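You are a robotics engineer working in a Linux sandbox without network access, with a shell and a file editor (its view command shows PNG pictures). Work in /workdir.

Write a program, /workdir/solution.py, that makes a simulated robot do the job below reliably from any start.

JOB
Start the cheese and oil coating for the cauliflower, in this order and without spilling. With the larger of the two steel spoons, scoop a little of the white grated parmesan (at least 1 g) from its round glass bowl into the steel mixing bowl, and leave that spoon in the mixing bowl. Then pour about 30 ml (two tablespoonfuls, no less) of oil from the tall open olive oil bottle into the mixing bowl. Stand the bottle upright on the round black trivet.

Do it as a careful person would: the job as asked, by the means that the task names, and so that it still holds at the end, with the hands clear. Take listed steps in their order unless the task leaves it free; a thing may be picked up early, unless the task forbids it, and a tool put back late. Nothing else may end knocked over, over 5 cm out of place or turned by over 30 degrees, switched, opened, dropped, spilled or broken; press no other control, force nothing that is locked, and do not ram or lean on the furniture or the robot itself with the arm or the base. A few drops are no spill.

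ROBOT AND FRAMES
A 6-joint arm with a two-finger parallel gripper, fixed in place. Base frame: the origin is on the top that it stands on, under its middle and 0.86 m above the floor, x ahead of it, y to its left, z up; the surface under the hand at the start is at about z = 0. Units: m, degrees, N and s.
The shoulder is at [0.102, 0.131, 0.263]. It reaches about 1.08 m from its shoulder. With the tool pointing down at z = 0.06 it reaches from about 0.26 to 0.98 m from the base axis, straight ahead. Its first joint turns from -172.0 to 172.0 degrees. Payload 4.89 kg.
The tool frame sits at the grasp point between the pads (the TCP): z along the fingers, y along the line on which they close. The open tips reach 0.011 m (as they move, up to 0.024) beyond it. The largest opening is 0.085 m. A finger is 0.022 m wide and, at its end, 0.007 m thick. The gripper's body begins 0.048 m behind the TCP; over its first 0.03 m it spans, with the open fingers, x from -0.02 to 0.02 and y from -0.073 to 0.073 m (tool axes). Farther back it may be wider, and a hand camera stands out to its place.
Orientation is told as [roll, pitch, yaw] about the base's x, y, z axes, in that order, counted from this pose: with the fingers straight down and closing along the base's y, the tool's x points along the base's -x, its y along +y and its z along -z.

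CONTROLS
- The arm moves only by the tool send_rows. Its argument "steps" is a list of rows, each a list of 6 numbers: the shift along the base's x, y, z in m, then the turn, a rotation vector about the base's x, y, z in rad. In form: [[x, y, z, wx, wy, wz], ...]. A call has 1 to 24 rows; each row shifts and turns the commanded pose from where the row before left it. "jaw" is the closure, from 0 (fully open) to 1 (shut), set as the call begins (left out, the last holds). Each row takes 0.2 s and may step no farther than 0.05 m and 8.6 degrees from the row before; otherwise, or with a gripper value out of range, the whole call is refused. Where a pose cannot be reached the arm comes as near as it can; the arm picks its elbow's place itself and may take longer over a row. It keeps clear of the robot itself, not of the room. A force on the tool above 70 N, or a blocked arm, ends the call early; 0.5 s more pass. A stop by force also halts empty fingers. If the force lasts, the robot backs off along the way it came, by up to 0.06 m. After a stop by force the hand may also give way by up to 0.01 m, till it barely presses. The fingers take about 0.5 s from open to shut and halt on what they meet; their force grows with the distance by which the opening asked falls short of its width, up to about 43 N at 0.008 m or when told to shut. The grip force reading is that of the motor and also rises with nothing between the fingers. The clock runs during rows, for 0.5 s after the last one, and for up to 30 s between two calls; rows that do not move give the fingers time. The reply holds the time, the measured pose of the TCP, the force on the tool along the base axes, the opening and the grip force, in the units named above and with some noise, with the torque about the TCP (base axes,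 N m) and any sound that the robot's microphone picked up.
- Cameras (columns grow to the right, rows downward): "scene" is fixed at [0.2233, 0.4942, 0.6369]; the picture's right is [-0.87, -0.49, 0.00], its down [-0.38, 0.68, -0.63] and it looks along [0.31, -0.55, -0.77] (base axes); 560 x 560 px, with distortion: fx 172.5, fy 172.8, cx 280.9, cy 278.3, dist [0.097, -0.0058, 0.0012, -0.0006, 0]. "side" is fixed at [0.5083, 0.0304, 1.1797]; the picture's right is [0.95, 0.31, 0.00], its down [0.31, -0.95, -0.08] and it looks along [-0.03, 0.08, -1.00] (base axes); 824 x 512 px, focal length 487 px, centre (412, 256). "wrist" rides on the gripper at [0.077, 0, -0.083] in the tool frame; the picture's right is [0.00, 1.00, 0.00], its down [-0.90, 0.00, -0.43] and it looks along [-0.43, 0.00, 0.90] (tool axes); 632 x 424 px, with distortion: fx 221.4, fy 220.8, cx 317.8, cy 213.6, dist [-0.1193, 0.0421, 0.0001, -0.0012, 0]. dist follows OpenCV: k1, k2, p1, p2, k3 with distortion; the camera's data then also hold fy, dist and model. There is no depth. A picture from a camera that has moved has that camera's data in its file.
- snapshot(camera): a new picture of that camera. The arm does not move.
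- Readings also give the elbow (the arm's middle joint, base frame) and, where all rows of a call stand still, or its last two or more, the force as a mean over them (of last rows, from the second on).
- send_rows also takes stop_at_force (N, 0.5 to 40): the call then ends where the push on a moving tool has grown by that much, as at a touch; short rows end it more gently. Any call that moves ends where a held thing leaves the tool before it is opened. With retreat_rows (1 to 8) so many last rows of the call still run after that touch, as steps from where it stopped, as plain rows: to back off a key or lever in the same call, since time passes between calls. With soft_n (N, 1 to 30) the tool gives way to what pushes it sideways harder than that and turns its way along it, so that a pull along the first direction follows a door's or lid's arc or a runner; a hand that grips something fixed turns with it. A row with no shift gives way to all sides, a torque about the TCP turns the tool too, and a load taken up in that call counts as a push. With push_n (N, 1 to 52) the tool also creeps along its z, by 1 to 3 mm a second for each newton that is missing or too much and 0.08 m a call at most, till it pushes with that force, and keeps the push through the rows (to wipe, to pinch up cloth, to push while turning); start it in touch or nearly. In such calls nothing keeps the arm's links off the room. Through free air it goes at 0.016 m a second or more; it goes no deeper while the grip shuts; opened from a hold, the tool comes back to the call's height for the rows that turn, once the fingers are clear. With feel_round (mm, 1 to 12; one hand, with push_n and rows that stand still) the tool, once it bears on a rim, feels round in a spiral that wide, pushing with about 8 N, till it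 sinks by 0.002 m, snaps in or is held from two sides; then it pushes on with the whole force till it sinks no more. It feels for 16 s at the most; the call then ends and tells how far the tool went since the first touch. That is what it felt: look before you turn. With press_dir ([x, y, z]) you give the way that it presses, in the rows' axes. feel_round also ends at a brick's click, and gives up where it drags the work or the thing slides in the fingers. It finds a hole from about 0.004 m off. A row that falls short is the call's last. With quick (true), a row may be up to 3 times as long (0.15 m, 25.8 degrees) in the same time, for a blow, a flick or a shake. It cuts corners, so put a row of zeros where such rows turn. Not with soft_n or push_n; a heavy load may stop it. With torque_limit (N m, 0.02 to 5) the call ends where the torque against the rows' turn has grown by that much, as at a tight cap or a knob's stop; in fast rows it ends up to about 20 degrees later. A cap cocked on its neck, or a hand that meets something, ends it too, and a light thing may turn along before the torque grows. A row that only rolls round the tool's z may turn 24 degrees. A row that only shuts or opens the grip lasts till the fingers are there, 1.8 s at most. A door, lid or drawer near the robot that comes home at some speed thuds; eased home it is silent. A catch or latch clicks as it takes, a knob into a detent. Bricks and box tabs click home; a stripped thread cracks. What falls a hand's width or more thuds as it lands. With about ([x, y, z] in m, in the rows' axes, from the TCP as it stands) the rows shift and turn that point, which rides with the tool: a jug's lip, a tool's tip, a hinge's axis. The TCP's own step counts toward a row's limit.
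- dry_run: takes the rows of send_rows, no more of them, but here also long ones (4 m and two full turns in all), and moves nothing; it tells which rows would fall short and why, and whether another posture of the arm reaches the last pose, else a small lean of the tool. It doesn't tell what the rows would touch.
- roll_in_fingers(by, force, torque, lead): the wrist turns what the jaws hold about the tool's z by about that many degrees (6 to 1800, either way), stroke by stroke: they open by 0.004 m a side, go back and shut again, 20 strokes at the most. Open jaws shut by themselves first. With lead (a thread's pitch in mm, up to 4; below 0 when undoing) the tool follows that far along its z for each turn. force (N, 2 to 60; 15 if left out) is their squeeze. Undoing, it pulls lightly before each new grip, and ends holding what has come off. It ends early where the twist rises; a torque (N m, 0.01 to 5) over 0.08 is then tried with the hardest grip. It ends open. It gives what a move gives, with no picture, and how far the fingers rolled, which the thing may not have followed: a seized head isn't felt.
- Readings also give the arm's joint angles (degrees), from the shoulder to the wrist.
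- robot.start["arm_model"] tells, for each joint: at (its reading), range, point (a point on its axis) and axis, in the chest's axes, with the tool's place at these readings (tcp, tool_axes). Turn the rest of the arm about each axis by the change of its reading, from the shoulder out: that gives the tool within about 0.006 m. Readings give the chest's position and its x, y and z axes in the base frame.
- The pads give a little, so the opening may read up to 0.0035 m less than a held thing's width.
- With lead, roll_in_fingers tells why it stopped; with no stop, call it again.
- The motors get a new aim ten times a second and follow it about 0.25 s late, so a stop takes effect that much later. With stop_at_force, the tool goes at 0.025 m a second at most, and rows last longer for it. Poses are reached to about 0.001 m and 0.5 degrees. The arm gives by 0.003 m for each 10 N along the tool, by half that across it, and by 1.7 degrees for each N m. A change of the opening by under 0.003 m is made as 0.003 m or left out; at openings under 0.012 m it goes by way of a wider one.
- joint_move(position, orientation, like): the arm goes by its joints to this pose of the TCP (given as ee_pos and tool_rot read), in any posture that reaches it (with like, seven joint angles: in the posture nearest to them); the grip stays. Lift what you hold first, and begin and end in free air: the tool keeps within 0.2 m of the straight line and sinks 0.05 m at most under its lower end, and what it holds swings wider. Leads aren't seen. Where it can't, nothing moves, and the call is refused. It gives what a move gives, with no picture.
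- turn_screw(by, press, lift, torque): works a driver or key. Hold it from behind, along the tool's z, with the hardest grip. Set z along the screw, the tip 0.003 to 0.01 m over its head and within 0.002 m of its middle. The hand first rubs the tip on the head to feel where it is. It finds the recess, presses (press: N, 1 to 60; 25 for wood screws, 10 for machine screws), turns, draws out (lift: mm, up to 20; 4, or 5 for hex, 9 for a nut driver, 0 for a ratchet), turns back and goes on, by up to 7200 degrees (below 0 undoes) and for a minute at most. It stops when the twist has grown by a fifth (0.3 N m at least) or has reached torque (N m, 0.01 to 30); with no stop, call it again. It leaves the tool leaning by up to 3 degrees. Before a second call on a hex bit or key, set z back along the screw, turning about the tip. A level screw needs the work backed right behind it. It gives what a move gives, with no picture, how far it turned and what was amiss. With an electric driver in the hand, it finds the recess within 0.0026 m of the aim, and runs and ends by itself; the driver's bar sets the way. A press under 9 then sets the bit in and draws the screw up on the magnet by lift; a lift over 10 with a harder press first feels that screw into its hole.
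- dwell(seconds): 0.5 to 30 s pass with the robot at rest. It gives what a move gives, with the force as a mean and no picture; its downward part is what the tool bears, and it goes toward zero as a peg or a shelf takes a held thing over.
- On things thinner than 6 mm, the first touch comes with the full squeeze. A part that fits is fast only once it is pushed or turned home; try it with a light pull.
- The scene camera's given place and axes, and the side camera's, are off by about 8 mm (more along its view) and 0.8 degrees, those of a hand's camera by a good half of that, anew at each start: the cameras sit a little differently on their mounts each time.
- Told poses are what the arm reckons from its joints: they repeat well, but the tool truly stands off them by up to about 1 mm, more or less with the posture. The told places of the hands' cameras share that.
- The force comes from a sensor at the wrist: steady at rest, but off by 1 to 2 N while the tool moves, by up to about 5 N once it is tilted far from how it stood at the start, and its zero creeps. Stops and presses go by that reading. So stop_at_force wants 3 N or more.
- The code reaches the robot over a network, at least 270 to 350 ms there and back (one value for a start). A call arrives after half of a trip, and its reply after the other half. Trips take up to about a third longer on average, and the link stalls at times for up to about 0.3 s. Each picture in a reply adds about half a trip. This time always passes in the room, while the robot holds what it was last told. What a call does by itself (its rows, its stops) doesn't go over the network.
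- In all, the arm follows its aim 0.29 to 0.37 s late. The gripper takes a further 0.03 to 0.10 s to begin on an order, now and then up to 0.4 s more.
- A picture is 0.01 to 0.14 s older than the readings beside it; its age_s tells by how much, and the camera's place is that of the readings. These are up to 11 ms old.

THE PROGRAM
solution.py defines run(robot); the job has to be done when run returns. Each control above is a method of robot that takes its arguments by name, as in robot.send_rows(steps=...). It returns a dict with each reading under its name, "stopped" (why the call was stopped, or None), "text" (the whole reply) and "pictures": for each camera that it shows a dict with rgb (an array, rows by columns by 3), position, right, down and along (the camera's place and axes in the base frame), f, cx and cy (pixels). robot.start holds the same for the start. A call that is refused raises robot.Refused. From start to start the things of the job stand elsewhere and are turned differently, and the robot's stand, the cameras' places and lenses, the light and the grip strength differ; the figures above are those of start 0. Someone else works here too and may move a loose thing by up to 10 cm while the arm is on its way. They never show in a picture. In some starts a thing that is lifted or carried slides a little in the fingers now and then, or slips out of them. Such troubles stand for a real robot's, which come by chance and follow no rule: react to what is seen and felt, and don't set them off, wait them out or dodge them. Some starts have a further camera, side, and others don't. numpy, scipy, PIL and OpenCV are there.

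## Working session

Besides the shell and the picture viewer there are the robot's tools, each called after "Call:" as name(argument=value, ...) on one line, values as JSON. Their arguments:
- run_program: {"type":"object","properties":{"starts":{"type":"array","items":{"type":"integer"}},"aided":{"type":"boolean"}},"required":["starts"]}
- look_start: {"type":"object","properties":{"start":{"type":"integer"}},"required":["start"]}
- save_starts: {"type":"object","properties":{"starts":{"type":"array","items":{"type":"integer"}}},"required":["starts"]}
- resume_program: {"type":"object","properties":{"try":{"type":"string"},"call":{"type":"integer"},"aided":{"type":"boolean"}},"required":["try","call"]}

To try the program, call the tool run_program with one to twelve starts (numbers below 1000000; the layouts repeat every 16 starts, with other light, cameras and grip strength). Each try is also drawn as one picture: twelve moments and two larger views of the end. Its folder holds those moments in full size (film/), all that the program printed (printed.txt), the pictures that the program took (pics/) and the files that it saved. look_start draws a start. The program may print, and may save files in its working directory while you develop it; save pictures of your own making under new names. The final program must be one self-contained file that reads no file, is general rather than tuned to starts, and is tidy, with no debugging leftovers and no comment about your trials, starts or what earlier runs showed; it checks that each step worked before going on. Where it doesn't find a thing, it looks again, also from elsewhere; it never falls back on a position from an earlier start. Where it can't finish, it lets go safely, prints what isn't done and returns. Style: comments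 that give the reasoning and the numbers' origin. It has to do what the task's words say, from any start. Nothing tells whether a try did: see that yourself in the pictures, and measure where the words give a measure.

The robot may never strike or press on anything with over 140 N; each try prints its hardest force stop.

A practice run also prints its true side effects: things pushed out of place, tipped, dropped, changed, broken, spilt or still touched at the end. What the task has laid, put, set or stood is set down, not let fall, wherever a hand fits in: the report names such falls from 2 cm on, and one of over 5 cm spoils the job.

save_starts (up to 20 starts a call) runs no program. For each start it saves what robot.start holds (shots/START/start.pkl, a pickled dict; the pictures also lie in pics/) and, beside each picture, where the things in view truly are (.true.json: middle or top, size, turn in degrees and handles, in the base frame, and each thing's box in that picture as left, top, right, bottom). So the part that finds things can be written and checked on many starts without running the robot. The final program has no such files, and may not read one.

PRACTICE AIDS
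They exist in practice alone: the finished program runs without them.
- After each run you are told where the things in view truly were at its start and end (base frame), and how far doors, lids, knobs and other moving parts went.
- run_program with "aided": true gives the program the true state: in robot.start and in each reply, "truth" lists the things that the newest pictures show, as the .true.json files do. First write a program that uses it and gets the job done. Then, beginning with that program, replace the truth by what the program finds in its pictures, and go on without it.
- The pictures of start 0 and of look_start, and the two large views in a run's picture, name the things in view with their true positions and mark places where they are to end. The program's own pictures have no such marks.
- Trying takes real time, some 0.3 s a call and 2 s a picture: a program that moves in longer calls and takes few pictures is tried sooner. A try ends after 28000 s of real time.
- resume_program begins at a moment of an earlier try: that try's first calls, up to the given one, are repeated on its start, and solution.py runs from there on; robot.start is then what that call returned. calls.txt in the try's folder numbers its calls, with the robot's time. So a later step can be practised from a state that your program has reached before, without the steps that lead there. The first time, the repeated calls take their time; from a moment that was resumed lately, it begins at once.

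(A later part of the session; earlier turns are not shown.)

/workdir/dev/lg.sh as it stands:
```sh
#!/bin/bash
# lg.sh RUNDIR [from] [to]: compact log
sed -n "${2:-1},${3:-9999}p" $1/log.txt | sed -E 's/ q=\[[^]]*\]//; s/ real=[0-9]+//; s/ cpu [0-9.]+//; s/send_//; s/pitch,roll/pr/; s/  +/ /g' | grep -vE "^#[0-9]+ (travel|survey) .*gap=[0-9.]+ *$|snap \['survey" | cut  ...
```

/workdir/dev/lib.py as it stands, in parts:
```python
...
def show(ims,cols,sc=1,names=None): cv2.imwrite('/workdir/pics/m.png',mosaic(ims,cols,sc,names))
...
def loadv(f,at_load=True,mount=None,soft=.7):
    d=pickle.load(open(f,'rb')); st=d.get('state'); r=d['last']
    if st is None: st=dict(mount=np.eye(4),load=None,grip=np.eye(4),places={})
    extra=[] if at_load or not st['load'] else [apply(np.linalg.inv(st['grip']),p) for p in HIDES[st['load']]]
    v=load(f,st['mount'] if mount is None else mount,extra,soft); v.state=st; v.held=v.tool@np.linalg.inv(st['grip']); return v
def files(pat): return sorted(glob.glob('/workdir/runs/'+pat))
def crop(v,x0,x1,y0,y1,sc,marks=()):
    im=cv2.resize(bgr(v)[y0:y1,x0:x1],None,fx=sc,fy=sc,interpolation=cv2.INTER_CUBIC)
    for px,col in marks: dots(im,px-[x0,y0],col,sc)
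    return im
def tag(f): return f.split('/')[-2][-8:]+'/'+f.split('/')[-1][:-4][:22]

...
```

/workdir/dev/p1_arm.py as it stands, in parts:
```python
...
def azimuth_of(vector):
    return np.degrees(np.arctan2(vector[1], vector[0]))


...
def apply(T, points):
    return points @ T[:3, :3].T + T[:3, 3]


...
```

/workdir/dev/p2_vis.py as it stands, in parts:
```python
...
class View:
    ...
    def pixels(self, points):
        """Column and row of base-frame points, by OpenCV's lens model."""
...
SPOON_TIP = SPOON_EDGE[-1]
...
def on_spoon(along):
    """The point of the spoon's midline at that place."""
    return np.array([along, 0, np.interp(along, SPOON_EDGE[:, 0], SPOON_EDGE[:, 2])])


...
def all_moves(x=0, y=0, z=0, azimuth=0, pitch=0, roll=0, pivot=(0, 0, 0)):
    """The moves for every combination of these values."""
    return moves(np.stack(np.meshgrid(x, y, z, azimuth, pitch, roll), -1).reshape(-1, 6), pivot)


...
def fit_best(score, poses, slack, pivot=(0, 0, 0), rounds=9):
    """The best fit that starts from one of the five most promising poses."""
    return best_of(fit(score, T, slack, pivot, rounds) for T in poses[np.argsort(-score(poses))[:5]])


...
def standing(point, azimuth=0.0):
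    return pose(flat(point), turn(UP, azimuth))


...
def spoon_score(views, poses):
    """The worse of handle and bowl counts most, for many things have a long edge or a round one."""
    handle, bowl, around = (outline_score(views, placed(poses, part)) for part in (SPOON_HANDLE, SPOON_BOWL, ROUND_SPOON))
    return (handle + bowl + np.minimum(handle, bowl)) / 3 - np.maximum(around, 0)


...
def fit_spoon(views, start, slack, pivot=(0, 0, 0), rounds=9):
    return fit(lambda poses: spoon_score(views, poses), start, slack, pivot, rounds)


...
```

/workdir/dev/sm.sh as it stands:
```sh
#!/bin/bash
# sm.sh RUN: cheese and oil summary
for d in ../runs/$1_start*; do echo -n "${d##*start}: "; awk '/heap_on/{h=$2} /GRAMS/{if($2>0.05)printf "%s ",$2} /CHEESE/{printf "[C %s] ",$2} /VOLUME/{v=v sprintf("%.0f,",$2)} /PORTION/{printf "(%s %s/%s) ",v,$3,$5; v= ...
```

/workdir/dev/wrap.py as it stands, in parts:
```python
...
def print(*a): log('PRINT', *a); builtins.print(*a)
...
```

Call:
run_program(starts=[382,383,384,385,386,387,388,389,390,391,392,393], aided=false)

```text
start 382: the program ran to its end; ended at 311 s after 162 calls; force stops 0; side effects: none; picture: runs/031_start382/film.png
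truly, at the start (base frame, m): spoon middle [0.687, -0.581, 0.009], turned 139.0 degrees; parmesan bowl middle [0.695, -0.073, 0.022], turned -45.0 degrees; small mixing bowl middle [0.458, -0.516, 0.039], turned -142.0 degrees; olive oil bottle middle [0.719, -0.798, 0.144], turned 115.0 degrees; trivet middle [0.919, -0.509, 0.009], turned -45.0 degrees
truly, at the end (base frame, m): spoon middle [0.483, -0.479, 0.058], turned -136.0 degrees; parmesan bowl middle [0.695, -0.073, 0.022], turned -45.0 degrees; small mixing bowl middle [0.458, -0.516, 0.039], turned -142.0 degrees; olive oil bottle middle [0.924, -0.508, 0.162], turned 149.0 degrees; trivet middle [0.919, -0.509, 0.009], turned -45.0 degrees; seasoning dish middle [0.743, -0.415, 0.012], turned -46.0 degrees; garlic dish middle [0.963, -0.361, 0.012], turned -48.0 degrees; glass oil cup middle [0.869, -0.263, 0.022], turned -45.0 degrees; pepper dish middle [0.662, -0.326, 0.012], turned -45.0 degrees; butter pat middle [0.79, -0.179, 0.016]; butter bowl middle [0.777, -0.169, 0.021], turned -45.0 degrees; butter pat middle [0.761, -0.168, 0.011]; butter pat middle [0.788, -0.146, 0.022]; salt dish middle [0.587, -0.247, 0.012], turned -46.0 degrees; teaspoon middle [0.993, -0.675, 0.007], turned -41.0 degrees; lid middle [0.891, -0.82, 0.01], turned -45.0 degrees
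truly, parts that move: dial turns from 0 (shut) to 355 (open) degrees: 0 at the start, 0 to 0 on the way, 0 at the end
Done, with about 1.8 g of cheese and 35 ml of oil as the camera gauges them.

start 383: the program ran to its end; ended at 350 s after 192 calls; force stops 0; side effects: none; picture: runs/031_start383/film.png
truly, at the start (base frame, m): spoon middle [0.603, 0.026, 0.009], turned 27.0 degrees; parmesan bowl middle [0.193, 0.34, 0.022], turned 0.0 degrees; small mixing bowl middle [0.386, -0.054, 0.039], turned -1.0 degrees; olive oil bottle middle [0.863, 0.039, 0.144], turned 17.0 degrees; trivet middle [0.66, 0.19, 0.009], turned 0.0 degrees; seasoning dish middle [0.468, 0.132, 0.012], turned -1.0 degrees; garlic dish middle [0.587, 0.326, 0.012], turned -3.0 degrees; glass oil cup middle [0.451, 0.328, 0.022], turned 0.0 degrees; pepper dish middle [0.348, 0.138, 0.012], turned 0.0 degrees
truly, at the end (base frame, m): spoon middle [0.393, -0.097, 0.058], turned 103.0 degrees; parmesan bowl middle [0.193, 0.34, 0.022], turned 0.0 degrees; small mixing bowl middle [0.386, -0.054, 0.039], turned -1.0 degrees; olive oil bottle middle [0.659, 0.193, 0.162], turned 17.0 degrees; trivet middle [0.66, 0.19, 0.009], turned 0.0 degrees; seasoning dish middle [0.468, 0.132, 0.012], turned -1.0 degrees; pepper dish middle [0.348, 0.138, 0.012], turned 0.0 degrees; glass oil cup middle [0.451, 0.328, 0.022], turned 0.0 degrees; garlic dish middle [0.587, 0.326, 0.012], turned -3.0 degrees; butter pat middle [0.335, 0.332, 0.016]; salt dish middle [0.24, 0.14, 0.012], turned -1.0 degrees; butter bowl middle [0.319, 0.33, 0.021], turned 0.0 degrees; butter pat middle [0.307, 0.319, 0.011]; butter pat middle [0.311, 0.354, 0.022]; teaspoon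 middle [0.83, 0.125, 0.007], turned 4.0 degrees; lid middle [0.86, -0.05, 0.01], turned 0.0 degrees
truly, parts that move: dial turns from 0 (shut) to 355 (open) degrees: 0 at the start, 0 to 0 on the way, 0 at the end
Done, with about 2.1 g of cheese and 36 ml of oil as the camera gauges them.

start 384: the program ran to its end; ended at 895 s after 482 calls; force stops 0; side effects: none; picture: runs/031_start384/film.png
truly, at the start (base frame, m): spoon middle [0.63, -0.067, 0.009], turned -167.0 degrees; parmesan bowl middle [0.193, 0.34, 0.022], turned 0.0 degrees; small mixing bowl middle [0.411, -0.087, 0.039], turned -88.0 degrees; olive oil bottle middle [0.868, -0.128, 0.144], turned -15.0 degrees; trivet middle [0.65, 0.171, 0.009], turned -89.0 degrees; lid middle [0.86, -0.05, 0.01], turned 0.0 degrees
truly, at the end (base frame, m): spoon middle [0.442, -0.134, 0.062], turned 121.0 degrees; parmesan bowl middle [0.194, 0.34, 0.022], turned 0.0 degrees; small mixing bowl middle [0.412, -0.087, 0.039], turned -88.0 degrees; olive oil bottle middle [0.643, 0.175, 0.162], turned 7.0 degrees; trivet middle [0.65, 0.172, 0.009], turned -89.0 degrees; seasoning dish middle [0.468, 0.132, 0.012], turned -1.0 degrees; pepper dish middle [0.348, 0.138, 0.012], turned 0.0 degrees; glass oil cup middle [0.451, 0.328, 0.022], turned 0.0 degrees; garlic dish middle [0.587, 0.326, 0.012], turned -3.0 degrees; butter pat middle [0.335, 0.332, 0.016]; butter bowl middle [0.319, 0.33, 0.021], turned 0.0 degrees; butter pat middle [0.307, 0.319, 0.011]; butter pat middle [0.311, 0.354, 0.022]; salt dish middle [0.24, 0.14, 0.012], turned -1.0 degrees; teaspoon middle [0.83, 0.131, 0.007], turned -2.0 degrees
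truly, parts that move: dial turns from 0 (shut) to 355 (open) degrees: 0 at the start, 0 to 0 on the way, 0 at the end
Trying again: the held thing has slipped
Trying again: the fingers shut to 0 mm, which is not the spoon
Trying again: the held thing has slipped
Trying again: the held thing has slipped
Trying again: the fingers shut to 0 mm, which is not the spoon
Trying again: the held thing has slipped
Trying again: the spoon sits badly in the fingers
Trying again: the fingers shut to 0 mm, which is not the spoon
Trying again: the held thing has slipped
Trying again: the spoon sits badly in the fingers
Trying again: the held thing has slipped
Done, with about 2.0 g of cheese and 36 ml of oil as the camera gauges them.

start 385: the program ran to its end; ended at 286 s after 157 calls; force stops 0; side effects: none; picture: runs/031_start385/film.png
truly, at the start (base frame, m): spoon middle [0.376, -0.484, 0.009], turned -54.0 degrees; parmesan bowl middle [0.377, 0.103, 0.022], turned -45.0 degrees; small mixing bowl middle [0.21, -0.305, 0.039], turned -33.0 degrees; olive oil bottle middle [0.659, -0.671, 0.144], turned -125.0 degrees; trivet middle [0.533, -0.329, 0.009], turned -46.0 degrees
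truly, at the end (base frame, m): spoon middle [0.167, -0.295, 0.058], turned -3.0 degrees; parmesan bowl middle [0.377, 0.103, 0.022], turned -45.0 degrees; small mixing bowl middle [0.21, -0.305, 0.039], turned -33.0 degrees; olive oil bottle middle [0.537, -0.325, 0.162], turned -165.0 degrees; trivet middle [0.533, -0.329, 0.009], turned -46.0 degrees; seasoning dish middle [0.424, -0.238, 0.012], turned -46.0 degrees; glass oil cup middle [0.551, -0.086, 0.022], turned -45.0 degrees; pepper dish middle [0.344, -0.149, 0.012], turned -45.0 degrees; garlic dish middle [0.645, -0.184, 0.012], turned -47.0 degrees; butter pat middle [0.472, -0.002, 0.016]; butter bowl middle [0.459, 0.008, 0.021], turned -45.0 degrees; butter pat middle [0.442, 0.008, 0.011]; butter pat middle [0.47, 0.031, 0.022]; salt dish middle [0.269, -0.071, 0.012], turned -46.0 degrees; teaspoon middle [0.675, -0.498, 0.007], turned -41.0 degrees
truly, parts that move: dial turns from 0 (shut) to 355 (open) degrees: 0 at the start, 0 to 0 on the way, 0 at the end
Done, with about 1.9 g of cheese and 36 ml of oil as the camera gauges them.

start 386: the program ran to its end; ended at 290 s after 155 calls; force stops 0; side effects: none; picture: runs/031_start386/film.png
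truly, at the start (base frame, m): spoon middle [0.544, -0.626, 0.009], turned -9.0 degrees; parmesan bowl middle [0.624, -0.003, 0.022], turned -45.0 degrees; small mixing bowl middle [0.457, -0.372, 0.039], turned 106.0 degrees; olive oil bottle middle [0.781, -0.69, 0.144], turned 121.0 degrees; trivet middle [0.779, -0.429, 0.009], turned 46.0 degrees; pepper dish middle [0.591, -0.255, 0.012], turned -45.0 degrees; salt dish middle [0.517, -0.177, 0.012], turned -46.0 degrees; seasoning dish middle [0.672, -0.344, 0.012], turned -46.0 degrees
truly, at the end (base frame, m): spoon middle [0.472, -0.413, 0.058], turned 102.0 degrees; parmesan bowl middle [0.624, -0.003, 0.022], turned -45.0 degrees; small mixing bowl middle [0.457, -0.372, 0.039], turned 106.0 degrees; olive oil bottle middle [0.774, -0.43, 0.162], turned 119.0 degrees; trivet middle [0.779, -0.429, 0.009], turned 46.0 degrees; seasoning dish middle [0.672, -0.344, 0.012], turned -46.0 degrees; garlic dish middle [0.893, -0.29, 0.012], turned -48.0 degrees; glass oil cup middle [0.799, -0.193, 0.022], turned -45.0 degrees; pepper dish middle [0.591, -0.255, 0.012], turned -45.0 degrees; butter pat middle [0.719, -0.108, 0.016]; butter bowl middle [0.706, -0.098, 0.021], turned -45.0 degrees; butter pat middle [0.69, -0.098, 0.011]; butter pat middle [0.718, -0.075, 0.022]; salt dish middle [0.517, -0.177, 0.012], turned -46.0 degrees; teaspoon middle [0.923, -0.605, 0.007], turned -41.0 degrees; potted succulent middle [1.176, -0.189, 0.071], turned -45.0 degrees
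Done, with about 1.9 g of cheese and 35 ml of oil as the camera gauges them.

start 387: the program ran to its end; ended at 398 s after 219 calls; force stops 0; side effects: none; picture: runs/031_start387/film.png
truly, at the start (base frame, m): spoon middle [0.908, -0.067, 0.009], turned -124.0 degrees; parmesan bowl middle [0.493, 0.39, 0.022], turned 0.0 degrees; small mixing bowl middle [0.658, -0.027, 0.039], turned -74.0 degrees; olive oil bottle middle [1.06, 0.032, 0.144], turned 116.0 degrees; trivet middle [0.916, 0.211, 0.009], turned -99.0 degrees
truly, at the end (base frame, m): spoon middle [0.627, -0.06, 0.058], turned 36.0 degrees; parmesan bowl middle [0.494, 0.39, 0.022], turned 0.0 degrees; small mixing bowl middle [0.658, -0.027, 0.039], turned -74.0 degrees; olive oil bottle middle [0.914, 0.212, 0.162], turned 103.0 degrees; trivet middle [0.916, 0.211, 0.009], turned -99.0 degrees; seasoning dish middle [0.768, 0.182, 0.012], turned -1.0 degrees; pepper dish middle [0.648, 0.188, 0.012], turned 0.0 degrees; glass oil cup middle [0.751, 0.378, 0.022], turned 0.0 degrees; garlic dish middle [0.887, 0.376, 0.012], turned -3.0 degrees; butter pat middle [0.635, 0.382, 0.016]; butter bowl middle [0.619, 0.38, 0.021], turned 0.0 degrees; butter pat middle [0.607, 0.369, 0.011]; butter pat middle [0.611, 0.404, 0.022]; salt dish middle [0.54, 0.19, 0.012], turned -1.0 degrees; teaspoon middle [1.13, 0.175, 0.007], turned 4.0 degrees; lid middle [1.16, 0.0, 0.01], turned 0.0 degrees
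truly, parts that move: dial turns from 0 (shut) to 355 (open) degrees: 0 at the start, 0 to 0 on the way, 0 at the end
Trying again: the bottle has slid in the fingers
Done, with about 2.2 g of cheese and 35 ml of oil as the camera gauges them.

start 388: the program ran to its end; ended at 299 s after 169 calls; force stops 0; side effects: none; picture: runs/031_start388/film.png
truly, at the start (base frame, m): spoon middle [0.585, -0.069, 0.009], turned 131.0 degrees; parmesan bowl middle [0.193, 0.34, 0.022], turned 0.0 degrees; small mixing bowl middle [0.368, -0.121, 0.039], turned 151.0 degrees; olive oil bottle middle [0.847, 0.051, 0.144], turned -124.0 degrees; trivet middle [0.66, 0.19, 0.009], turned 0.0 degrees; pepper dish middle [0.348, 0.138, 0.012], turned 0.0 degrees; seasoning dish middle [0.468, 0.132, 0.012], turned -1.0 degrees; glass oil cup middle [0.451, 0.328, 0.022], turned 0.0 degrees; butter bowl middle [0.319, 0.33, 0.021], turned 0.0 degrees; butter pat middle [0.335, 0.332, 0.016]; butter pat middle [0.307, 0.319, 0.011]; butter pat middle [0.311, 0.354, 0.022]; salt dish middle [0.24, 0.14, 0.012], turned -1.0 degrees; garlic dish middle [0.587, 0.326, 0.012], turned -3.0 degrees
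truly, at the end (base frame, m): spoon middle [0.337, -0.151, 0.058], turned 50.0 degrees; parmesan bowl middle [0.193, 0.34, 0.022], turned 0.0 degrees; small mixing bowl middle [0.368, -0.121, 0.039], turned 150.0 degrees; olive oil bottle middle [0.66, 0.19, 0.162], turned -73.0 degrees; trivet middle [0.66, 0.19, 0.009], turned 0.0 degrees; seasoning dish middle [0.468, 0.132, 0.012], turned -1.0 degrees; garlic dish middle [0.587, 0.326, 0.012], turned -3.0 degrees; pepper dish middle [0.348, 0.138, 0.012], turned 0.0 degrees; glass oil cup middle [0.451, 0.328, 0.022], turned 0.0 degrees; teaspoon middle [0.83, 0.125, 0.007], turned 4.0 degrees; butter bowl middle [0.319, 0.33, 0.021], turned 0.0 degrees; salt dish middle [0.24, 0.14, 0.012], turned -1.0 degrees; butter pat middle [0.311, 0.354, 0.022]; lid middle [0.86, -0.05, 0.01], turned 0.0 degrees; whisk middle [0.965, 0.23, 0.023], turned 92.0 degrees
truly, parts that move: dial turns from 0 (shut) to 355 (open) degrees: 0 at the start, 0 to 0 on the way, 0 at the end
Done, with about 1.8 g of cheese and 39 ml of oil as the camera gauges them.

start 389: the program ran to its end; ended at 342 s after 188 calls; force stops 0; side effects: none; picture: runs/031_start389/film.png
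truly, at the start (base frame, m): spoon middle [0.684, -0.072, 0.009], turned -80.0 degrees; parmesan bowl middle [0.193, 0.34, 0.022], turned 0.0 degrees; small mixing bowl middle [0.384, -0.039, 0.039], turned 8.0 degrees; olive oil bottle middle [0.853, 0.034, 0.144], turned 14.0 degrees; trivet middle [0.66, 0.19, 0.009], turned 0.0 degrees; glass oil cup middle [0.451, 0.328, 0.022], turned 0.0 degrees; butter pat middle [0.311, 0.354, 0.022]; butter pat middle [0.335, 0.332, 0.016]; butter bowl middle [0.319, 0.33, 0.021], turned 0.0 degrees; butter pat middle [0.307, 0.319, 0.011]; garlic dish middle [0.587, 0.326, 0.012], turned -3.0 degrees; oven glove middle [0.239, 0.571, 0.014], turned 2.0 degrees
truly, at the end (base frame, m): spoon middle [0.37, -0.08, 0.058], turned 65.0 degrees; parmesan bowl middle [0.193, 0.34, 0.022], turned 0.0 degrees; small mixing bowl middle [0.384, -0.039, 0.039], turned 9.0 degrees; olive oil bottle middle [0.658, 0.191, 0.162], turned 17.0 degrees; trivet middle [0.66, 0.19, 0.009], turned 0.0 degrees; seasoning dish middle [0.468, 0.132, 0.012], turned -1.0 degrees; garlic dish middle [0.587, 0.326, 0.012], turned -3.0 degrees; pepper dish middle [0.348, 0.138, 0.012], turned 0.0 degrees; glass oil cup middle [0.451, 0.328, 0.022], turned 0.0 degrees; butter pat middle [0.335, 0.332, 0.016]; butter bowl middle [0.319, 0.33, 0.021], turned 0.0 degrees; teaspoon middle [0.83, 0.125, 0.007], turned 4.0 degrees; butter pat middle [0.307, 0.319, 0.011]; salt dish middle [0.24, 0.14, 0.012], turned -1.0 degrees; butter pat middle [0.311, 0.354, 0.022]; lid middle [0.86, -0.05, 0.01], turned 0.0 degrees
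Trying again: the bottle has slid in the fingers
Done, with about 2.5 g of cheese and 34 ml of oil as the camera gauges them.

start 390: the program ran to its end; ended at 376 s after 205 calls; force stops 0; side effects: none; picture: runs/031_start390/film.png
truly, at the start (base frame, m): spoon middle [0.597, -0.006, 0.009], turned -119.0 degrees; parmesan bowl middle [0.193, 0.34, 0.022], turned 0.0 degrees; small mixing bowl middle [0.383, -0.104, 0.039], turned -71.0 degrees; olive oil bottle middle [0.845, 0.032, 0.144], turned -105.0 degrees; trivet middle [0.66, 0.19, 0.009], turned 0.0 degrees; seasoning dish middle [0.468, 0.132, 0.012], turned -1.0 degrees
truly, at the end (base frame, m): spoon middle [0.367, -0.146, 0.058], turned 56.0 degrees; parmesan bowl middle [0.193, 0.34, 0.022], turned 0.0 degrees; small mixing bowl middle [0.383, -0.104, 0.039], turned -71.0 degrees; olive oil bottle middle [0.663, 0.195, 0.162], turned -73.0 degrees; trivet middle [0.66, 0.19, 0.009], turned 0.0 degrees; seasoning dish middle [0.468, 0.132, 0.012], turned -1.0 degrees; garlic dish middle [0.587, 0.326, 0.012], turned -3.0 degrees; pepper dish middle [0.348, 0.138, 0.012], turned 0.0 degrees; glass oil cup middle [0.451, 0.328, 0.022], turned 0.0 degrees; butter pat middle [0.335, 0.332, 0.016]; teaspoon middle [0.83, 0.125, 0.007], turned 4.0 degrees; butter bowl middle [0.319, 0.33, 0.021], turned 0.0 degrees; butter pat middle [0.307, 0.319, 0.011]; salt dish middle [0.24, 0.14, 0.012], turned -1.0 degrees; butter pat middle [0.311, 0.354, 0.022]; lid middle [0.86, -0.05, 0.01], turned 0.0 degrees
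Trying again: the fingers shut to 0 mm, which is not the spoon
Done, with about 1.8 g of cheese and 36 ml of oil as the camera gauges them.

start 391: the program ran to its end; ended at 300 s after 165 calls; force stops 0; side effects: none; picture: runs/031_start391/film.png
truly, at the start (base frame, m): spoon middle [0.7, -0.605, 0.009], turned -97.0 degrees; parmesan bowl middle [0.66, -0.038, 0.022], turned -45.0 degrees; small mixing bowl middle [0.448, -0.487, 0.039], turned 83.0 degrees; olive oil bottle middle [0.79, -0.723, 0.144], turned 108.0 degrees; trivet middle [0.884, -0.474, 0.009], turned -45.0 degrees
truly, at the end (base frame, m): spoon middle [0.471, -0.526, 0.058], turned 124.0 degrees; parmesan bowl middle [0.66, -0.038, 0.022], turned -45.0 degrees; small mixing bowl middle [0.448, -0.487, 0.039], turned 83.0 degrees; olive oil bottle middle [0.882, -0.475, 0.162], turned 148.0 degrees; trivet middle [0.884, -0.474, 0.009], turned -45.0 degrees; seasoning dish middle [0.707, -0.38, 0.012], turned -46.0 degrees; garlic dish middle [0.928, -0.326, 0.012], turned -48.0 degrees; glass oil cup middle [0.834, -0.228, 0.022], turned -45.0 degrees; pepper dish middle [0.627, -0.29, 0.012], turned -45.0 degrees; butter pat middle [0.755, -0.143, 0.016]; butter bowl middle [0.741, -0.133, 0.021], turned -45.0 degrees; butter pat middle [0.725, -0.133, 0.011]; salt dish middle [0.552, -0.212, 0.012], turned -46.0 degrees; butter pat middle [0.753, -0.111, 0.022]; teaspoon middle [0.958, -0.64, 0.007], turned -41.0 degrees; lid middle [0.856, -0.785, 0.01], turned -45.0 degrees
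truly, parts that move: dial turns from 0 (shut) to 355 (open) degrees: 0 at the start, 0 to 0 on the way, 0 at the end
Done, with about 1.9 g of cheese and 37 ml of oil as the camera gauges them.

start 392: the program ran to its end; ended at 277 s after 162 calls; force stops 0; side effects: none; picture: runs/031_start392/film.png
truly, at the start (base frame, m): spoon middle [0.885, -0.063, 0.009], turned 45.0 degrees; parmesan bowl middle [0.495, 0.321, 0.022], turned 180.0 degrees; small mixing bowl middle [0.664, -0.049, 0.039], turned 127.0 degrees; olive oil bottle middle [1.035, -0.063, 0.144], turned -114.0 degrees; trivet middle [0.948, 0.185, 0.009], turned -179.0 degrees; pepper dish middle [0.648, 0.188, 0.012], turned 0.0 degrees; salt dish middle [0.54, 0.19, 0.012], turned -1.0 degrees; seasoning dish middle [0.768, 0.182, 0.012], turned -1.0 degrees
truly, at the end (base frame, m): spoon middle [0.709, -0.059, 0.058], turned 171.0 degrees; parmesan bowl middle [0.495, 0.321, 0.022], turned 180.0 degrees; small mixing bowl middle [0.664, -0.049, 0.039], turned 127.0 degrees; olive oil bottle middle [0.949, 0.187, 0.162], turned -79.0 degrees; trivet middle [0.948, 0.185, 0.009], turned -179.0 degrees; seasoning dish middle [0.768, 0.182, 0.012], turned -1.0 degrees; pepper dish middle [0.648, 0.188, 0.012], turned 0.0 degrees; garlic dish middle [0.887, 0.376, 0.012], turned -3.0 degrees; glass oil cup middle [0.751, 0.378, 0.022], turned 0.0 degrees; salt dish middle [0.54, 0.19, 0.012], turned -1.0 degrees; teaspoon middle [1.13, 0.175, 0.007], turned 4.0 degrees; butter pat middle [0.635, 0.382, 0.016]; butter bowl middle [0.619, 0.38, 0.021], turned 0.0 degrees; butter pat middle [0.607, 0.369, 0.011]; lid middle [1.16, 0.0, 0.01], turned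 0.0 degrees; butter pat middle [0.611, 0.404, 0.022]
Done, with about 1.9 g of cheese and 34 ml of oil as the camera gauges them.

start 393: the program ran to its end; ended at 479 s after 241 calls; force stops 0; side effects: none; picture: runs/031_start393/film.png
truly, at the start (base frame, m): spoon middle [0.649, -0.491, 0.009], turned -65.0 degrees; parmesan bowl middle [0.624, -0.003, 0.022], turned -45.0 degrees; small mixing bowl middle [0.468, -0.37, 0.039], turned 25.0 degrees; olive oil bottle middle [0.729, -0.734, 0.144], turned -122.0 degrees; trivet middle [0.849, -0.438, 0.009], turned -45.0 degrees
truly, at the end (base frame, m): spoon middle [0.48, -0.411, 0.057], turned 110.0 degrees; parmesan bowl middle [0.624, -0.002, 0.022], turned -45.0 degrees; small mixing bowl middle [0.468, -0.37, 0.039], turned 25.0 degrees; olive oil bottle middle [0.847, -0.439, 0.162], turned -119.0 degrees; trivet middle [0.849, -0.438, 0.009], turned -45.0 degrees; seasoning dish middle [0.672, -0.344, 0.012], turned -46.0 degrees; garlic dish middle [0.893, -0.29, 0.012], turned -47.0 degrees; glass oil cup middle [0.799, -0.192, 0.022], turned -45.0 degrees; pepper dish middle [0.591, -0.255, 0.012], turned -45.0 degrees; butter pat middle [0.72, -0.108, 0.016]; butter bowl middle [0.706, -0.098, 0.021], turned -45.0 degrees; butter pat middle [0.69, -0.097, 0.011]; salt dish middle [0.517, -0.177, 0.012], turned -46.0 degrees; butter pat middle [0.718, -0.075, 0.022]; teaspoon middle [0.923, -0.604, 0.007], turned -41.0 degrees; lid middle [0.821, -0.749, 0.01], turned -45.0 degrees
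truly, parts that move: dial turns from 0 (shut) to 355 (open) degrees: 0 at the start, 0 to 0 on the way, 0 at the end
Done, with about 2.6 g of cheese and 36 ml of oil as the camera gauges them.
```

```bash
cd /workdir/dev; ./lg.sh ../runs/031_start384 1 9999 150 | grep -E "PRINT|GRAMS|CHEESE|spoon_in_space|leaning_spoon|left the|thud|grasp_spoon [0-9]|grip 2|lay_spoon" | sed 's/^ *//; s/F=\[[^]]*\]//; s/Trying again: //; s/stopped in //' | awk '/GRAMS/{printf "{g%s %smm %sd} ",$2,$4,$6; next} /grip 2/{printf " %s", $NF; next} {print ""; printf "%s", substr($0,1,100)}' | head -90
```

```text
 gap=0.0244
spoon_in_space 0.34 [ 0.6291 -0.0652 0. ]
#36 grasp_spoon 20 t=73.4 p=[0.6432, -0.0622, 0.0266]  gap=0.0244  gap=0.0088{g0.44 2.1mm 1.2d} 
#42 travel 19 t=81.8 p=[0.5526, 0.0729, 0.1507]  gap=0.0 row 7: the held thing left the tool; the co
PRINT the held thing has slipped gap=0.0241
spoon_in_space 0.08 [0.6571 0.2697 0.0409]
spoon_in_space 0.08 [0.6612 0.2758 0.0323]
spoon_in_space 0.07 [0.6195 0.3214 0.0426]
spoon_in_space 0.40 [0.6993 0.0731 0.0001]
#80 grasp_spoon 20 t=146.0 p=[0.7115, 0.0823, 0.0406]  gap=0.0241 row 19: the force on the tool chan
#81 grasp_spoon 7 t=148.3 p=[0.711, 0.0823, 0.1179]  gap=0.0241 
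#86 grasp_spoon 20 t=156.2 p=[0.7386, 0.0906, 0.0293]  gap=0.0241  t
PRINT the fingers shut to 0 mm, which is not the spoon gap=0.0241
spoon_in_space 0.33 [0.7014 0.0756 0. ]
#104 grasp_spoon 20 t=187.2 p=[0.7153, 0.0817, 0.0363]  gap=0.0241 row 19: the force on the tool cha
#105 grasp_spoon 7 t=189.5 p=[0.7145, 0.082, 0.114]  gap=0.0241 
#110 grasp_spoon 20 t=197.3 p=[0.74, 0.0917, 0.0267]  gap=0.0241  gap=0.0108
PRINT the held thing has slipped
#114 lay_spoon 10 t=206.2 p=[0.7398, 0.0918, 0.2295]  gap=0.0 row 10: the held thing left the tool; 
PRINT the held thing has slipped gap=0.0241
spoon_in_space 0.27 [ 0.6758 0.0547 -0.0006]
#131 grasp_spoon 21 t=235.4 p=[0.6821, 0.0645, 0.0344]  gap=0.0241 row 21: the force on the tool cha
#132 grasp_spoon 8 t=237.9 p=[0.6816, 0.0646, 0.1177]  gap=0.0241 
#137 grasp_spoon 20 t=245.3 p=[0.7018, 0.0873, 0.0456]  gap=0.0241 row 18: the force on the tool cha
#138 grasp_spoon 7 t=247.6 p=[0.7018, 0.0866, 0.1174]  gap=0.0241 
#143 grasp_spoon 21 t=255.8 p=[0.6661, 0.0467, 0.0291]  gap=0.0241  gap=0.0
PRINT the fingers shut to 0 mm, which is not the spoon gap=0.0241
spoon_in_space 0.28 [0.6818 0.0506 0. ]
#161 grasp_spoon 21 t=288.6 p=[0.6938, 0.0547, 0.026]  gap=0.0241  gap=0.0088
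#163 pick_spoon 8 t=292.4 p=[0.6933, 0.0547, 0.1134]  gap=0.0 row 8: the held thing left the tool; t
PRINT the held thing has slipped gap=0.0241
spoon_in_space 0.29 [ 0.707 0.0707 -0.0016]
#180 grasp_spoon 21 t=321.5 p=[0.7142, 0.0784, 0.031]  gap=0.0237  gap=0.0092{g0.34 8.2mm 7.6d} {g0.00 10.0mm 9.5d} {g0.48 10.4mm 12.1d} {g0.45 10.2mm 12.5d} {g0.00 5.9mm 19.9d} {g0.06 5.1mm 22.2d} {g0.42 4.9mm 25.2d} {g0.44 4.8mm 26.3d} 
CHEESE 0.00
PRINT the spoon sits badly in the fingers
#211 lay_spoon 8 t=383.1 p=[0.4526, -0.1602, 0.2288]  gap=0.0075 
#215 lay_spoon 8 t=390.2 p=[0.5394, -0.0857, 0.1357]  gap=0.0072 
#216 lay_spoon 7 t=397.8 p=[0.6429, -0.062, 0.0292]  gap=0.0072  gap=0.0241 gap=0.0241
spoon_in_space 0.28 [ 0.6525 -0.0538 -0.0012]
#233 grasp_spoon 20 t=427.7 p=[0.6646, -0.0441, 0.0311]  gap=0.0241  gap=0.0
PRINT the fingers shut to 0 mm, which is not the spoon gap=0.0241
spoon_in_space 0.30 [ 0.6518 -0.0573 0.0007]
#251 grasp_spoon 20 t=459.5 p=[0.6608, -0.0468, 0.0304]  gap=0.0241  gap=0.0092{g0.04 7.7mm 9.0d} {g0.72 9.8mm 10.4d} {g0.27 10.2mm 11.7d} {g0.34 9.7mm 11.2d} {g0.80 10.2mm 11.1d} {g0.00 9.7mm 10.7d} {g0.00 9.9mm 11.5d} {g1.38 9.1mm 11.5d} 
PRINT the held thing has slipped
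#287 lay_spoon 10 t=530.5 p=[0.1531, 0.4324, 0.2289]  gap=0.0029 
#292 lay_spoon 8 t=542.2 p=[0.539, -0.0854, 0.1355]  gap=0.0023 
#293 lay_spoon 7 t=549.8 p=[0.6432, -0.0616, 0.0299]  gap=0.0023  gap=0.0241 gap=0.0241
spoon_in_space 0.31 [ 0.6264 -0.0675 0.0007]
#310 grasp_spoon 20 t=580.0 p=[0.6409, -0.0644, 0.0316]  gap=0.0241  gap=0.0085{g0.92 10.3mm 20.7d} 
PRINT the spoon sits badly in the fingers
#315 lay_spoon 9 t=588.8 p=[0.6407, -0.0643, 0.1815]  gap=0.0 row 6: the held thing left the tool; t
PRINT the held thing has slipped gap=0.0241
spoon_in_space 0.29 [ 0.6454 -0.0626 0.0008]
#332 grasp_spoon 20 t=617.6 p=[0.6583, -0.0522, 0.0306]  gap=0.0241  gap=0.0092{g0.00 4.9mm 1.8d} {g0.00 4.9mm 3.3d} {g0.00 4.7mm 3.5d} {g1.18 4.8mm 3.4d} {g1.33 5.2mm 4.4d} {g1.20 4.8mm 3.8d} {g0.00 4.9mm 4.9d} 
CHEESE 1.18{g0.00 5.6mm 10.6d} {g0.00 5.4mm 10.6d} {g0.90 6.4mm 12.3d} {g0.86 5.3mm 11.1d} {g1.46 4.6mm 13.7d} {g0.00 4.9mm 13.4d} 
CHEESE 2.04 gap=0.0241
leaning_spoon 0.64 [ 0.4463 -0.1364 0.053 ] gap=0.0852 gap=0.0616 gap=0.0848
PRINT Done, with about 2.0 g of cheese and 36 ml of oil as the camera gauges them.
```

```bash
cd /workdir/dev; ./sm.sh 031 | cut -c1-230; for d in ../runs/031_start*; do echo -n "${d##*start}:$(awk '/grasp_spoon/{exit} /snap \[.search_spoon/{n++} END{print n}' $d/log.txt) "; done
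```

```text
382: 0.14 2.27 2.91 2.28 0.45 0.45 [C 1.82] (343,341,345,343,344,346,330,330,333, 12.9/20.0) (314,314,315, 16.6/18.1) (309,309,310, 5.1/5.6) ! => 34.6
383: 1.74 1.77 1.62 [C 1.62] 0.51 0.94 0.82 [C 2.13] (324,322,323,323,324,330,324,324,330,301,303,308, 22.1/20.0) (289,292,298, 10.3/11.1) (284,288,295, 3.8/4.0) ! => 36.2
384: 0.44 ! ! ! ! ! ! 0.34 0.48 0.45 0.06 0.42 0.44 [C 0.00] ! ! 0.72 0.27 0.34 0.80 1.38 ! 0.92 ! ! 1.18 1.33 1.20 [C 1.18] 0.90 0.86 1.46 [C 2.04] (351,354,356,355,358,356,341,344,344, 13.7/20.0) (326,328,326, 16.0/17.5) (322,32
385: 2.06 2.22 1.90 [C 1.90] (357,354,356,355,358,357,333,335,336, 21.4/20.0) (318,322,322, 14.3/11.7) ! => 35.7
386: 1.88 1.90 2.21 [C 1.88] (441,439,440,425,422,423, 16.2/20.0) (411,409,409, 13.8/15.6) (406,404,404, 5.0/5.2) ! => 35.1
387: 1.42 2.44 2.36 [C 1.42] 0.81 0.82 0.83 [C 2.23] ! (376,376,377,375,378,376,331,359,358,356,359,358, 18.5/20.0) (343,346,345, 13.4/13.9) (340,343,342, 2.9/4.0) ! => 34.8
388: 2.02 2.66 1.81 [C 1.81] (361,359,361,362,360,361,343,338,340, 20.3/20.0) (332,329,329, 10.8/12.5) (329,326,325, 2.5/4.4) (323,321,321, 5.9/4.0) ! => 39.4
389: 2.47 2.64 2.60 [C 2.47] ! (363,366,361,365,366,367,349,349,351, 16.5/20.0) (331,331,333, 17.8/15.4) ! => 34.3
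390: ! 1.52 1.42 1.31 [C 1.31] 0.78 0.51 0.51 [C 1.82] (422,422,423,425,421,424,406,402,405, 18.9/20.0) (393,388,392, 12.8/13.6) (389,385,389, 4.3/4.0) ! => 36.0
391: 1.95 2.69 2.21 0.12 [C 1.95] (397,398,398,398,400,402,380,382,385, 17.5/20.0) (365,366,369, 16.3/14.6) (361,363,365, 3.1/4.0) ! => 36.9
392: 1.92 2.04 1.92 [C 1.92] (366,367,368,365,367,367,349,352,351, 16.4/20.0) (334,337,334, 15.2/15.5) (332,333,332, 2.5/4.1) ! => 34.0
393: 1.06 1.10 1.30 [C 1.06] 0.72 0.82 0.89 0.44 0.44 [C 1.33] 0.29 0.25 1.10 0.68 0.85 0.56 0.56 [C 1.45] 0.49 0.43 1.23 1.11 1.25 0.17 [C 2.57] (449,449,449,433,433,432, 16.3/20.0) (416,416,415, 16.7/15.5) (413,413,413, 3.0/4.0)
382:3 383:3 384:3 385:3 386:3 387:3 388:3 389:3 390:3 391:3 392:3 393:3 
```

```bash
cd /workdir/dev; cat > t114.py <<'EOF'
from lib import *
ims=[];nm=[]
for f in files('031_start384/v*pick_spoon*'):
    v=loadv(f); ims.append(crop(v,218,418,60,340,1)); nm.append(tag(f)[9:13])
for f in files('031_start384/v*grasp_spoon*'):
    v=loadv(f); p=v.pixels(apply(v.state['places']['spoon'],np.array([.0,0,.01]))).astype(int)
    ims.append(crop(v,218,418,60,340,1)); nm.append('g'+tag(f)[9:13])
show(ims,7,1,nm)
EOF
python3 t114.py
```

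```text
(no output)
```

View /workdir/pics/m.png

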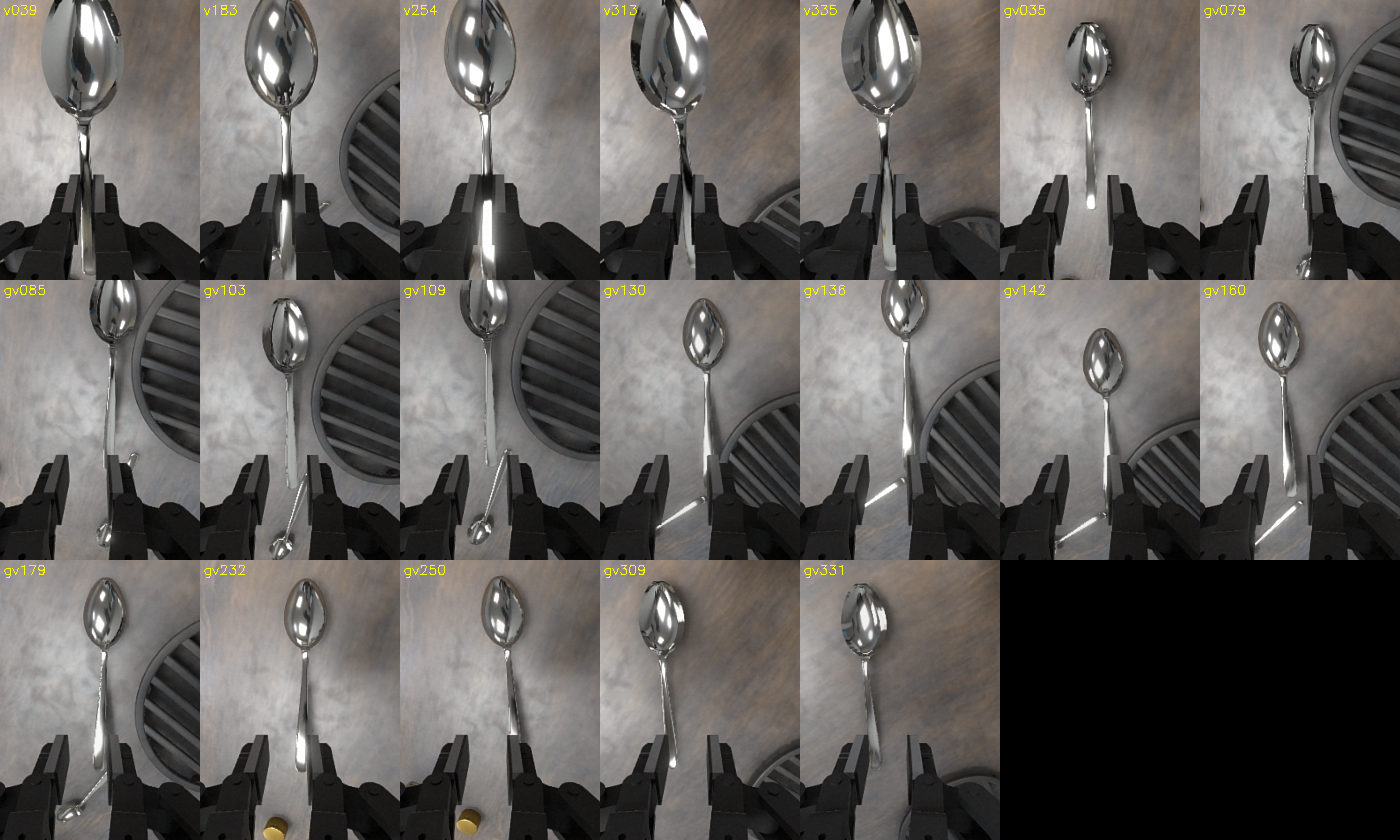

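```bash
cd /workdir/dev; cp p3_job.py p3_job_v12.py; cp p2_vis.py p2_vis_v12.py
sed -n '/^def moves/,/^def fit_best/p' p2_vis.py; sed -n '/^def on_spoon/,/^def /p;/^def spoon_at/,/^def /p' p2_vis.py | grep -v '^$'; grep -n "^WRAPS\|^HIDES" -A3 p*_vis.py p1_arm.py p3_job.py | grep -v "_v[0-9]"; grep -n "^def fingers_down" -A5 p1_arm.py; grep -n "^TIP_REACH\|^CLUTTER\|^BOWL_RADIUS\|^EMPTY" p1_arm.py p2_vis.py p3_job.py; sed -n 20,22p p3_job.py; ls ../runs/031_start384 | grep search_sp | tr '\n' ' ' | sed 's/_search_spoon-add_cheese.pkl//g'
```

```text
def moves(rows, pivot=(0, 0, 0)):
    """Poses for rows of x, y, z, azimuth, pitch and roll; the turns are about the pivot."""
    T = np.tile(np.eye(4), (len(rows), 1, 1))
    T[:, :3, :3] = Rotation.from_euler('ZYX', rows[:, 3:], degrees=True).as_matrix()
    T[:, :3, 3] = rows[:, :3] + pivot - T[:, :3, :3] @ pivot
    return T


def all_moves(x=0, y=0, z=0, azimuth=0, pitch=0, roll=0, pivot=(0, 0, 0)):
    """The moves for every combination of these values."""
    return moves(np.stack(np.meshgrid(x, y, z, azimuth, pitch, roll), -1).reshape(-1, 6), pivot)


def placed(poses, outline):
    return np.einsum('nij,sej->nsei', poses[:, :3, :3], outline) + poses[:, None, None, :3, 3]


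def fit(score, start, slack, pivot=(0, 0, 0), rounds=9):
    """The pose near start with the best score, and that score. The score takes many poses at once.

    Slack gives the likely shifts (m) and turns about the pivot (degrees) in the thing's own axes.
    Each round tries a cloud of poses and shrinks it, so that near false peaks are passed over.
    """
    random = np.random.default_rng(0)
    best, spread = np.zeros(6), np.array(slack, float)
    for _ in range(rounds):
        rows = best + spread * np.vstack([np.zeros(6), random.normal(size=(40 * np.count_nonzero(slack), 6))])
        poses = start @ moves(rows, pivot)
        scores = score(poses)
        best, spread = rows[np.argmax(scores)], 0.68 * spread
    return poses[np.argmax(scores)], scores.max()


def fit_best(score, poses, slack, pivot=(0, 0, 0), rounds=9):
def on_spoon(along):
    """The point of the spoon's midline at that place."""
    return np.array([along, 0, np.interp(along, SPOON_EDGE[:, 0], SPOON_EDGE[:, 2])])
def spoon_at(centre, azimuth, ahead, height, pitch):
def spoon_at(centre, azimuth, ahead, height, pitch):
    """The spoon's pose with its tip that far ahead of the centre and that high, pitched tip down."""
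    axes = turn(UP, azimuth) @ turn(Y, pitch)
    return pose(flat(centre) + ahead * heading(azimuth) + height * UP - axes @ SPOON_TIP, axes)
def bottle_section(height, normal):
p2_vis.py:235:HIDES = {'spoon': [box((-0.095, 0.035), (-0.007, 0.007), (0, 0.016)), SPOON_BOWL[::3, 0] * [1.05, 1.15, 1.3]],
p2_vis.py-236-         'bottle': [bottle_section(np.array(heights)[:, None], np.radians(np.arange(15, 360, 30))).reshape(-1, 3)
p2_vis.py-237-                    for heights in ((0.0, 0.19, 0.202, 0.228), (0.228, BOTTLE_HEIGHT))]}
p2_vis.py:238:WRAPS = {'spoon': np.array([[*on_spoon(along), 0.012 if along < 0.04 else 0.02]
p2_vis.py-239-                            for along in (-0.088, -0.06, -0.035, -0.01, 0.02, 0.05, 0.078)]),
p2_vis.py-240-         'bottle': np.array([[0, 0, height, radius] for height, radius in (
p2_vis.py-241-             (0.025, 0.04), (0.07, 0.04), (0.11, 0.04), (0.15, 0.04), (0.19, 0.036), (0.225, 0.022), (0.255, 0.017),
96:def fingers_down(azimuth, lean=0.0):
97-    """Tool axes with the fingers leaning toward the azimuth and the camera on the far side from it."""
98-    return turn(UP, azimuth) @ turn(Y, -lean) @ TOOL_AT_ZERO
99-
100-
101-def fingers_level(azimuth, dip=0.0):
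p1_arm.py:118:EMPTY = 0.0012                                # half the spoon's thickness, the thinnest that can be held
p1_arm.py:119:TIP_REACH = 0.024                             # nearly shut finger tips beyond the TCP
p1_arm.py:120:CLUTTER = 0.05                                # dishes and utensils on the table are lower than this
p2_vis.py:159:BOWL_RADIUS, BOWL_HEIGHT = 0.080, 0.078
def spoon_posts(spoon):
    return [(x, y, radius, z + radius) for x, y, z, radius in carried(spoon, WRAPS['spoon'])]

v025 v028 v031 v048 v051 v054 v057 v060 v063 v066 v069 v072 v075 v093 v096 v099 v120 v123 v126 v150 v153 v156 v169 v172 v175 v222 v225 v228 v240 v243 v246 v299 v302 v305 v321 v324 v327 
```

```bash
cd /workdir/dev; cat > t115.py <<'EOF'
from lib import *
def pair(d,a,b): return [loadv(glob.glob(d+'/v%03d*pkl'%n)[0]) for n in (a,b)]
d=files('031_start384')[0]
for a,b,g in ((28,31,35),(72,75,79),(96,99,103),(123,126,130),(153,156,160),(172,175,179),(225,228,232),(243,246,250),(302,305,309),(324,327,331)):
    vs=pair(d,a,b); up=loadv(glob.glob(d+'/v%03d*pkl'%g)[0]).state['places']['spoon']
    base=standing(up[:3,3],azimuth_of(up[:3,0]))
    su=fit_spoon(vs,up,[.001,.001,.001,.5,1,4])
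    flips=base@all_moves(z=np.arange(.01,.024,.001),pitch=np.arange(-6,7,1),roll=(170,180,190))
    T,s=fit_best(lambda p:spoon_score(vs,p),flips,[.002,.002,.001,1,1,5])
    e=Rotation.from_matrix(T[:3,:3]).as_euler('ZYX',degrees=True)
    print(a,'up %.2f'%su[1],'down %.2f'%s,'z %.1f pitch %.1f roll %.0f'%(T[2,3]*1000,e[1],e[2]),'end z %.1f tip z %.1f neck %.1f'%tuple(1000*apply(T,np.array([on_spoon(-.09),SPOON_TIP,on_spoon(.025)]))[:,2]))
EOF
python3 t115.py
```

```text
28 up 0.37 down 0.30 z 18.0 pitch -8.1 roll 178 end z 3.3 tip z 17.4 neck 5.7
72 up 0.42 down 0.34 z 20.2 pitch -5.6 roll 173 end z 9.4 tip z 15.6 neck 6.8
96 up 0.34 down 0.27 z 18.5 pitch -6.1 roll -170 end z 7.1 tip z 14.8 neck 5.5
123 up 0.23 down 0.40 z 12.7 pitch -3.6 roll -173 end z 5.1 tip z 4.8 neck -1.6
153 up 0.24 down 0.43 z 14.9 pitch -0.7 roll -171 end z 11.8 tip z 2.3 neck -0.6
172 up 0.31 down 0.43 z 14.9 pitch -2.0 roll -174 end z 9.9 tip z 4.2 neck -0.1
225 up 0.23 down 0.31 z 10.5 pitch -6.6 roll -165 end z -1.7 tip z 8.0 neck -2.0
243 up 0.18 down 0.30 z 19.1 pitch 3.9 roll -170 end z 23.3 tip z -1.1 neck 1.7
302 up 0.38 down 0.26 z 9.5 pitch 1.0 roll 172 end z 9.1 tip z -6.0 neck -6.7
324 up 0.34 down 0.28 z 9.2 pitch -4.2 roll -172 end z 0.7 tip z 2.3 neck -4.8
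```

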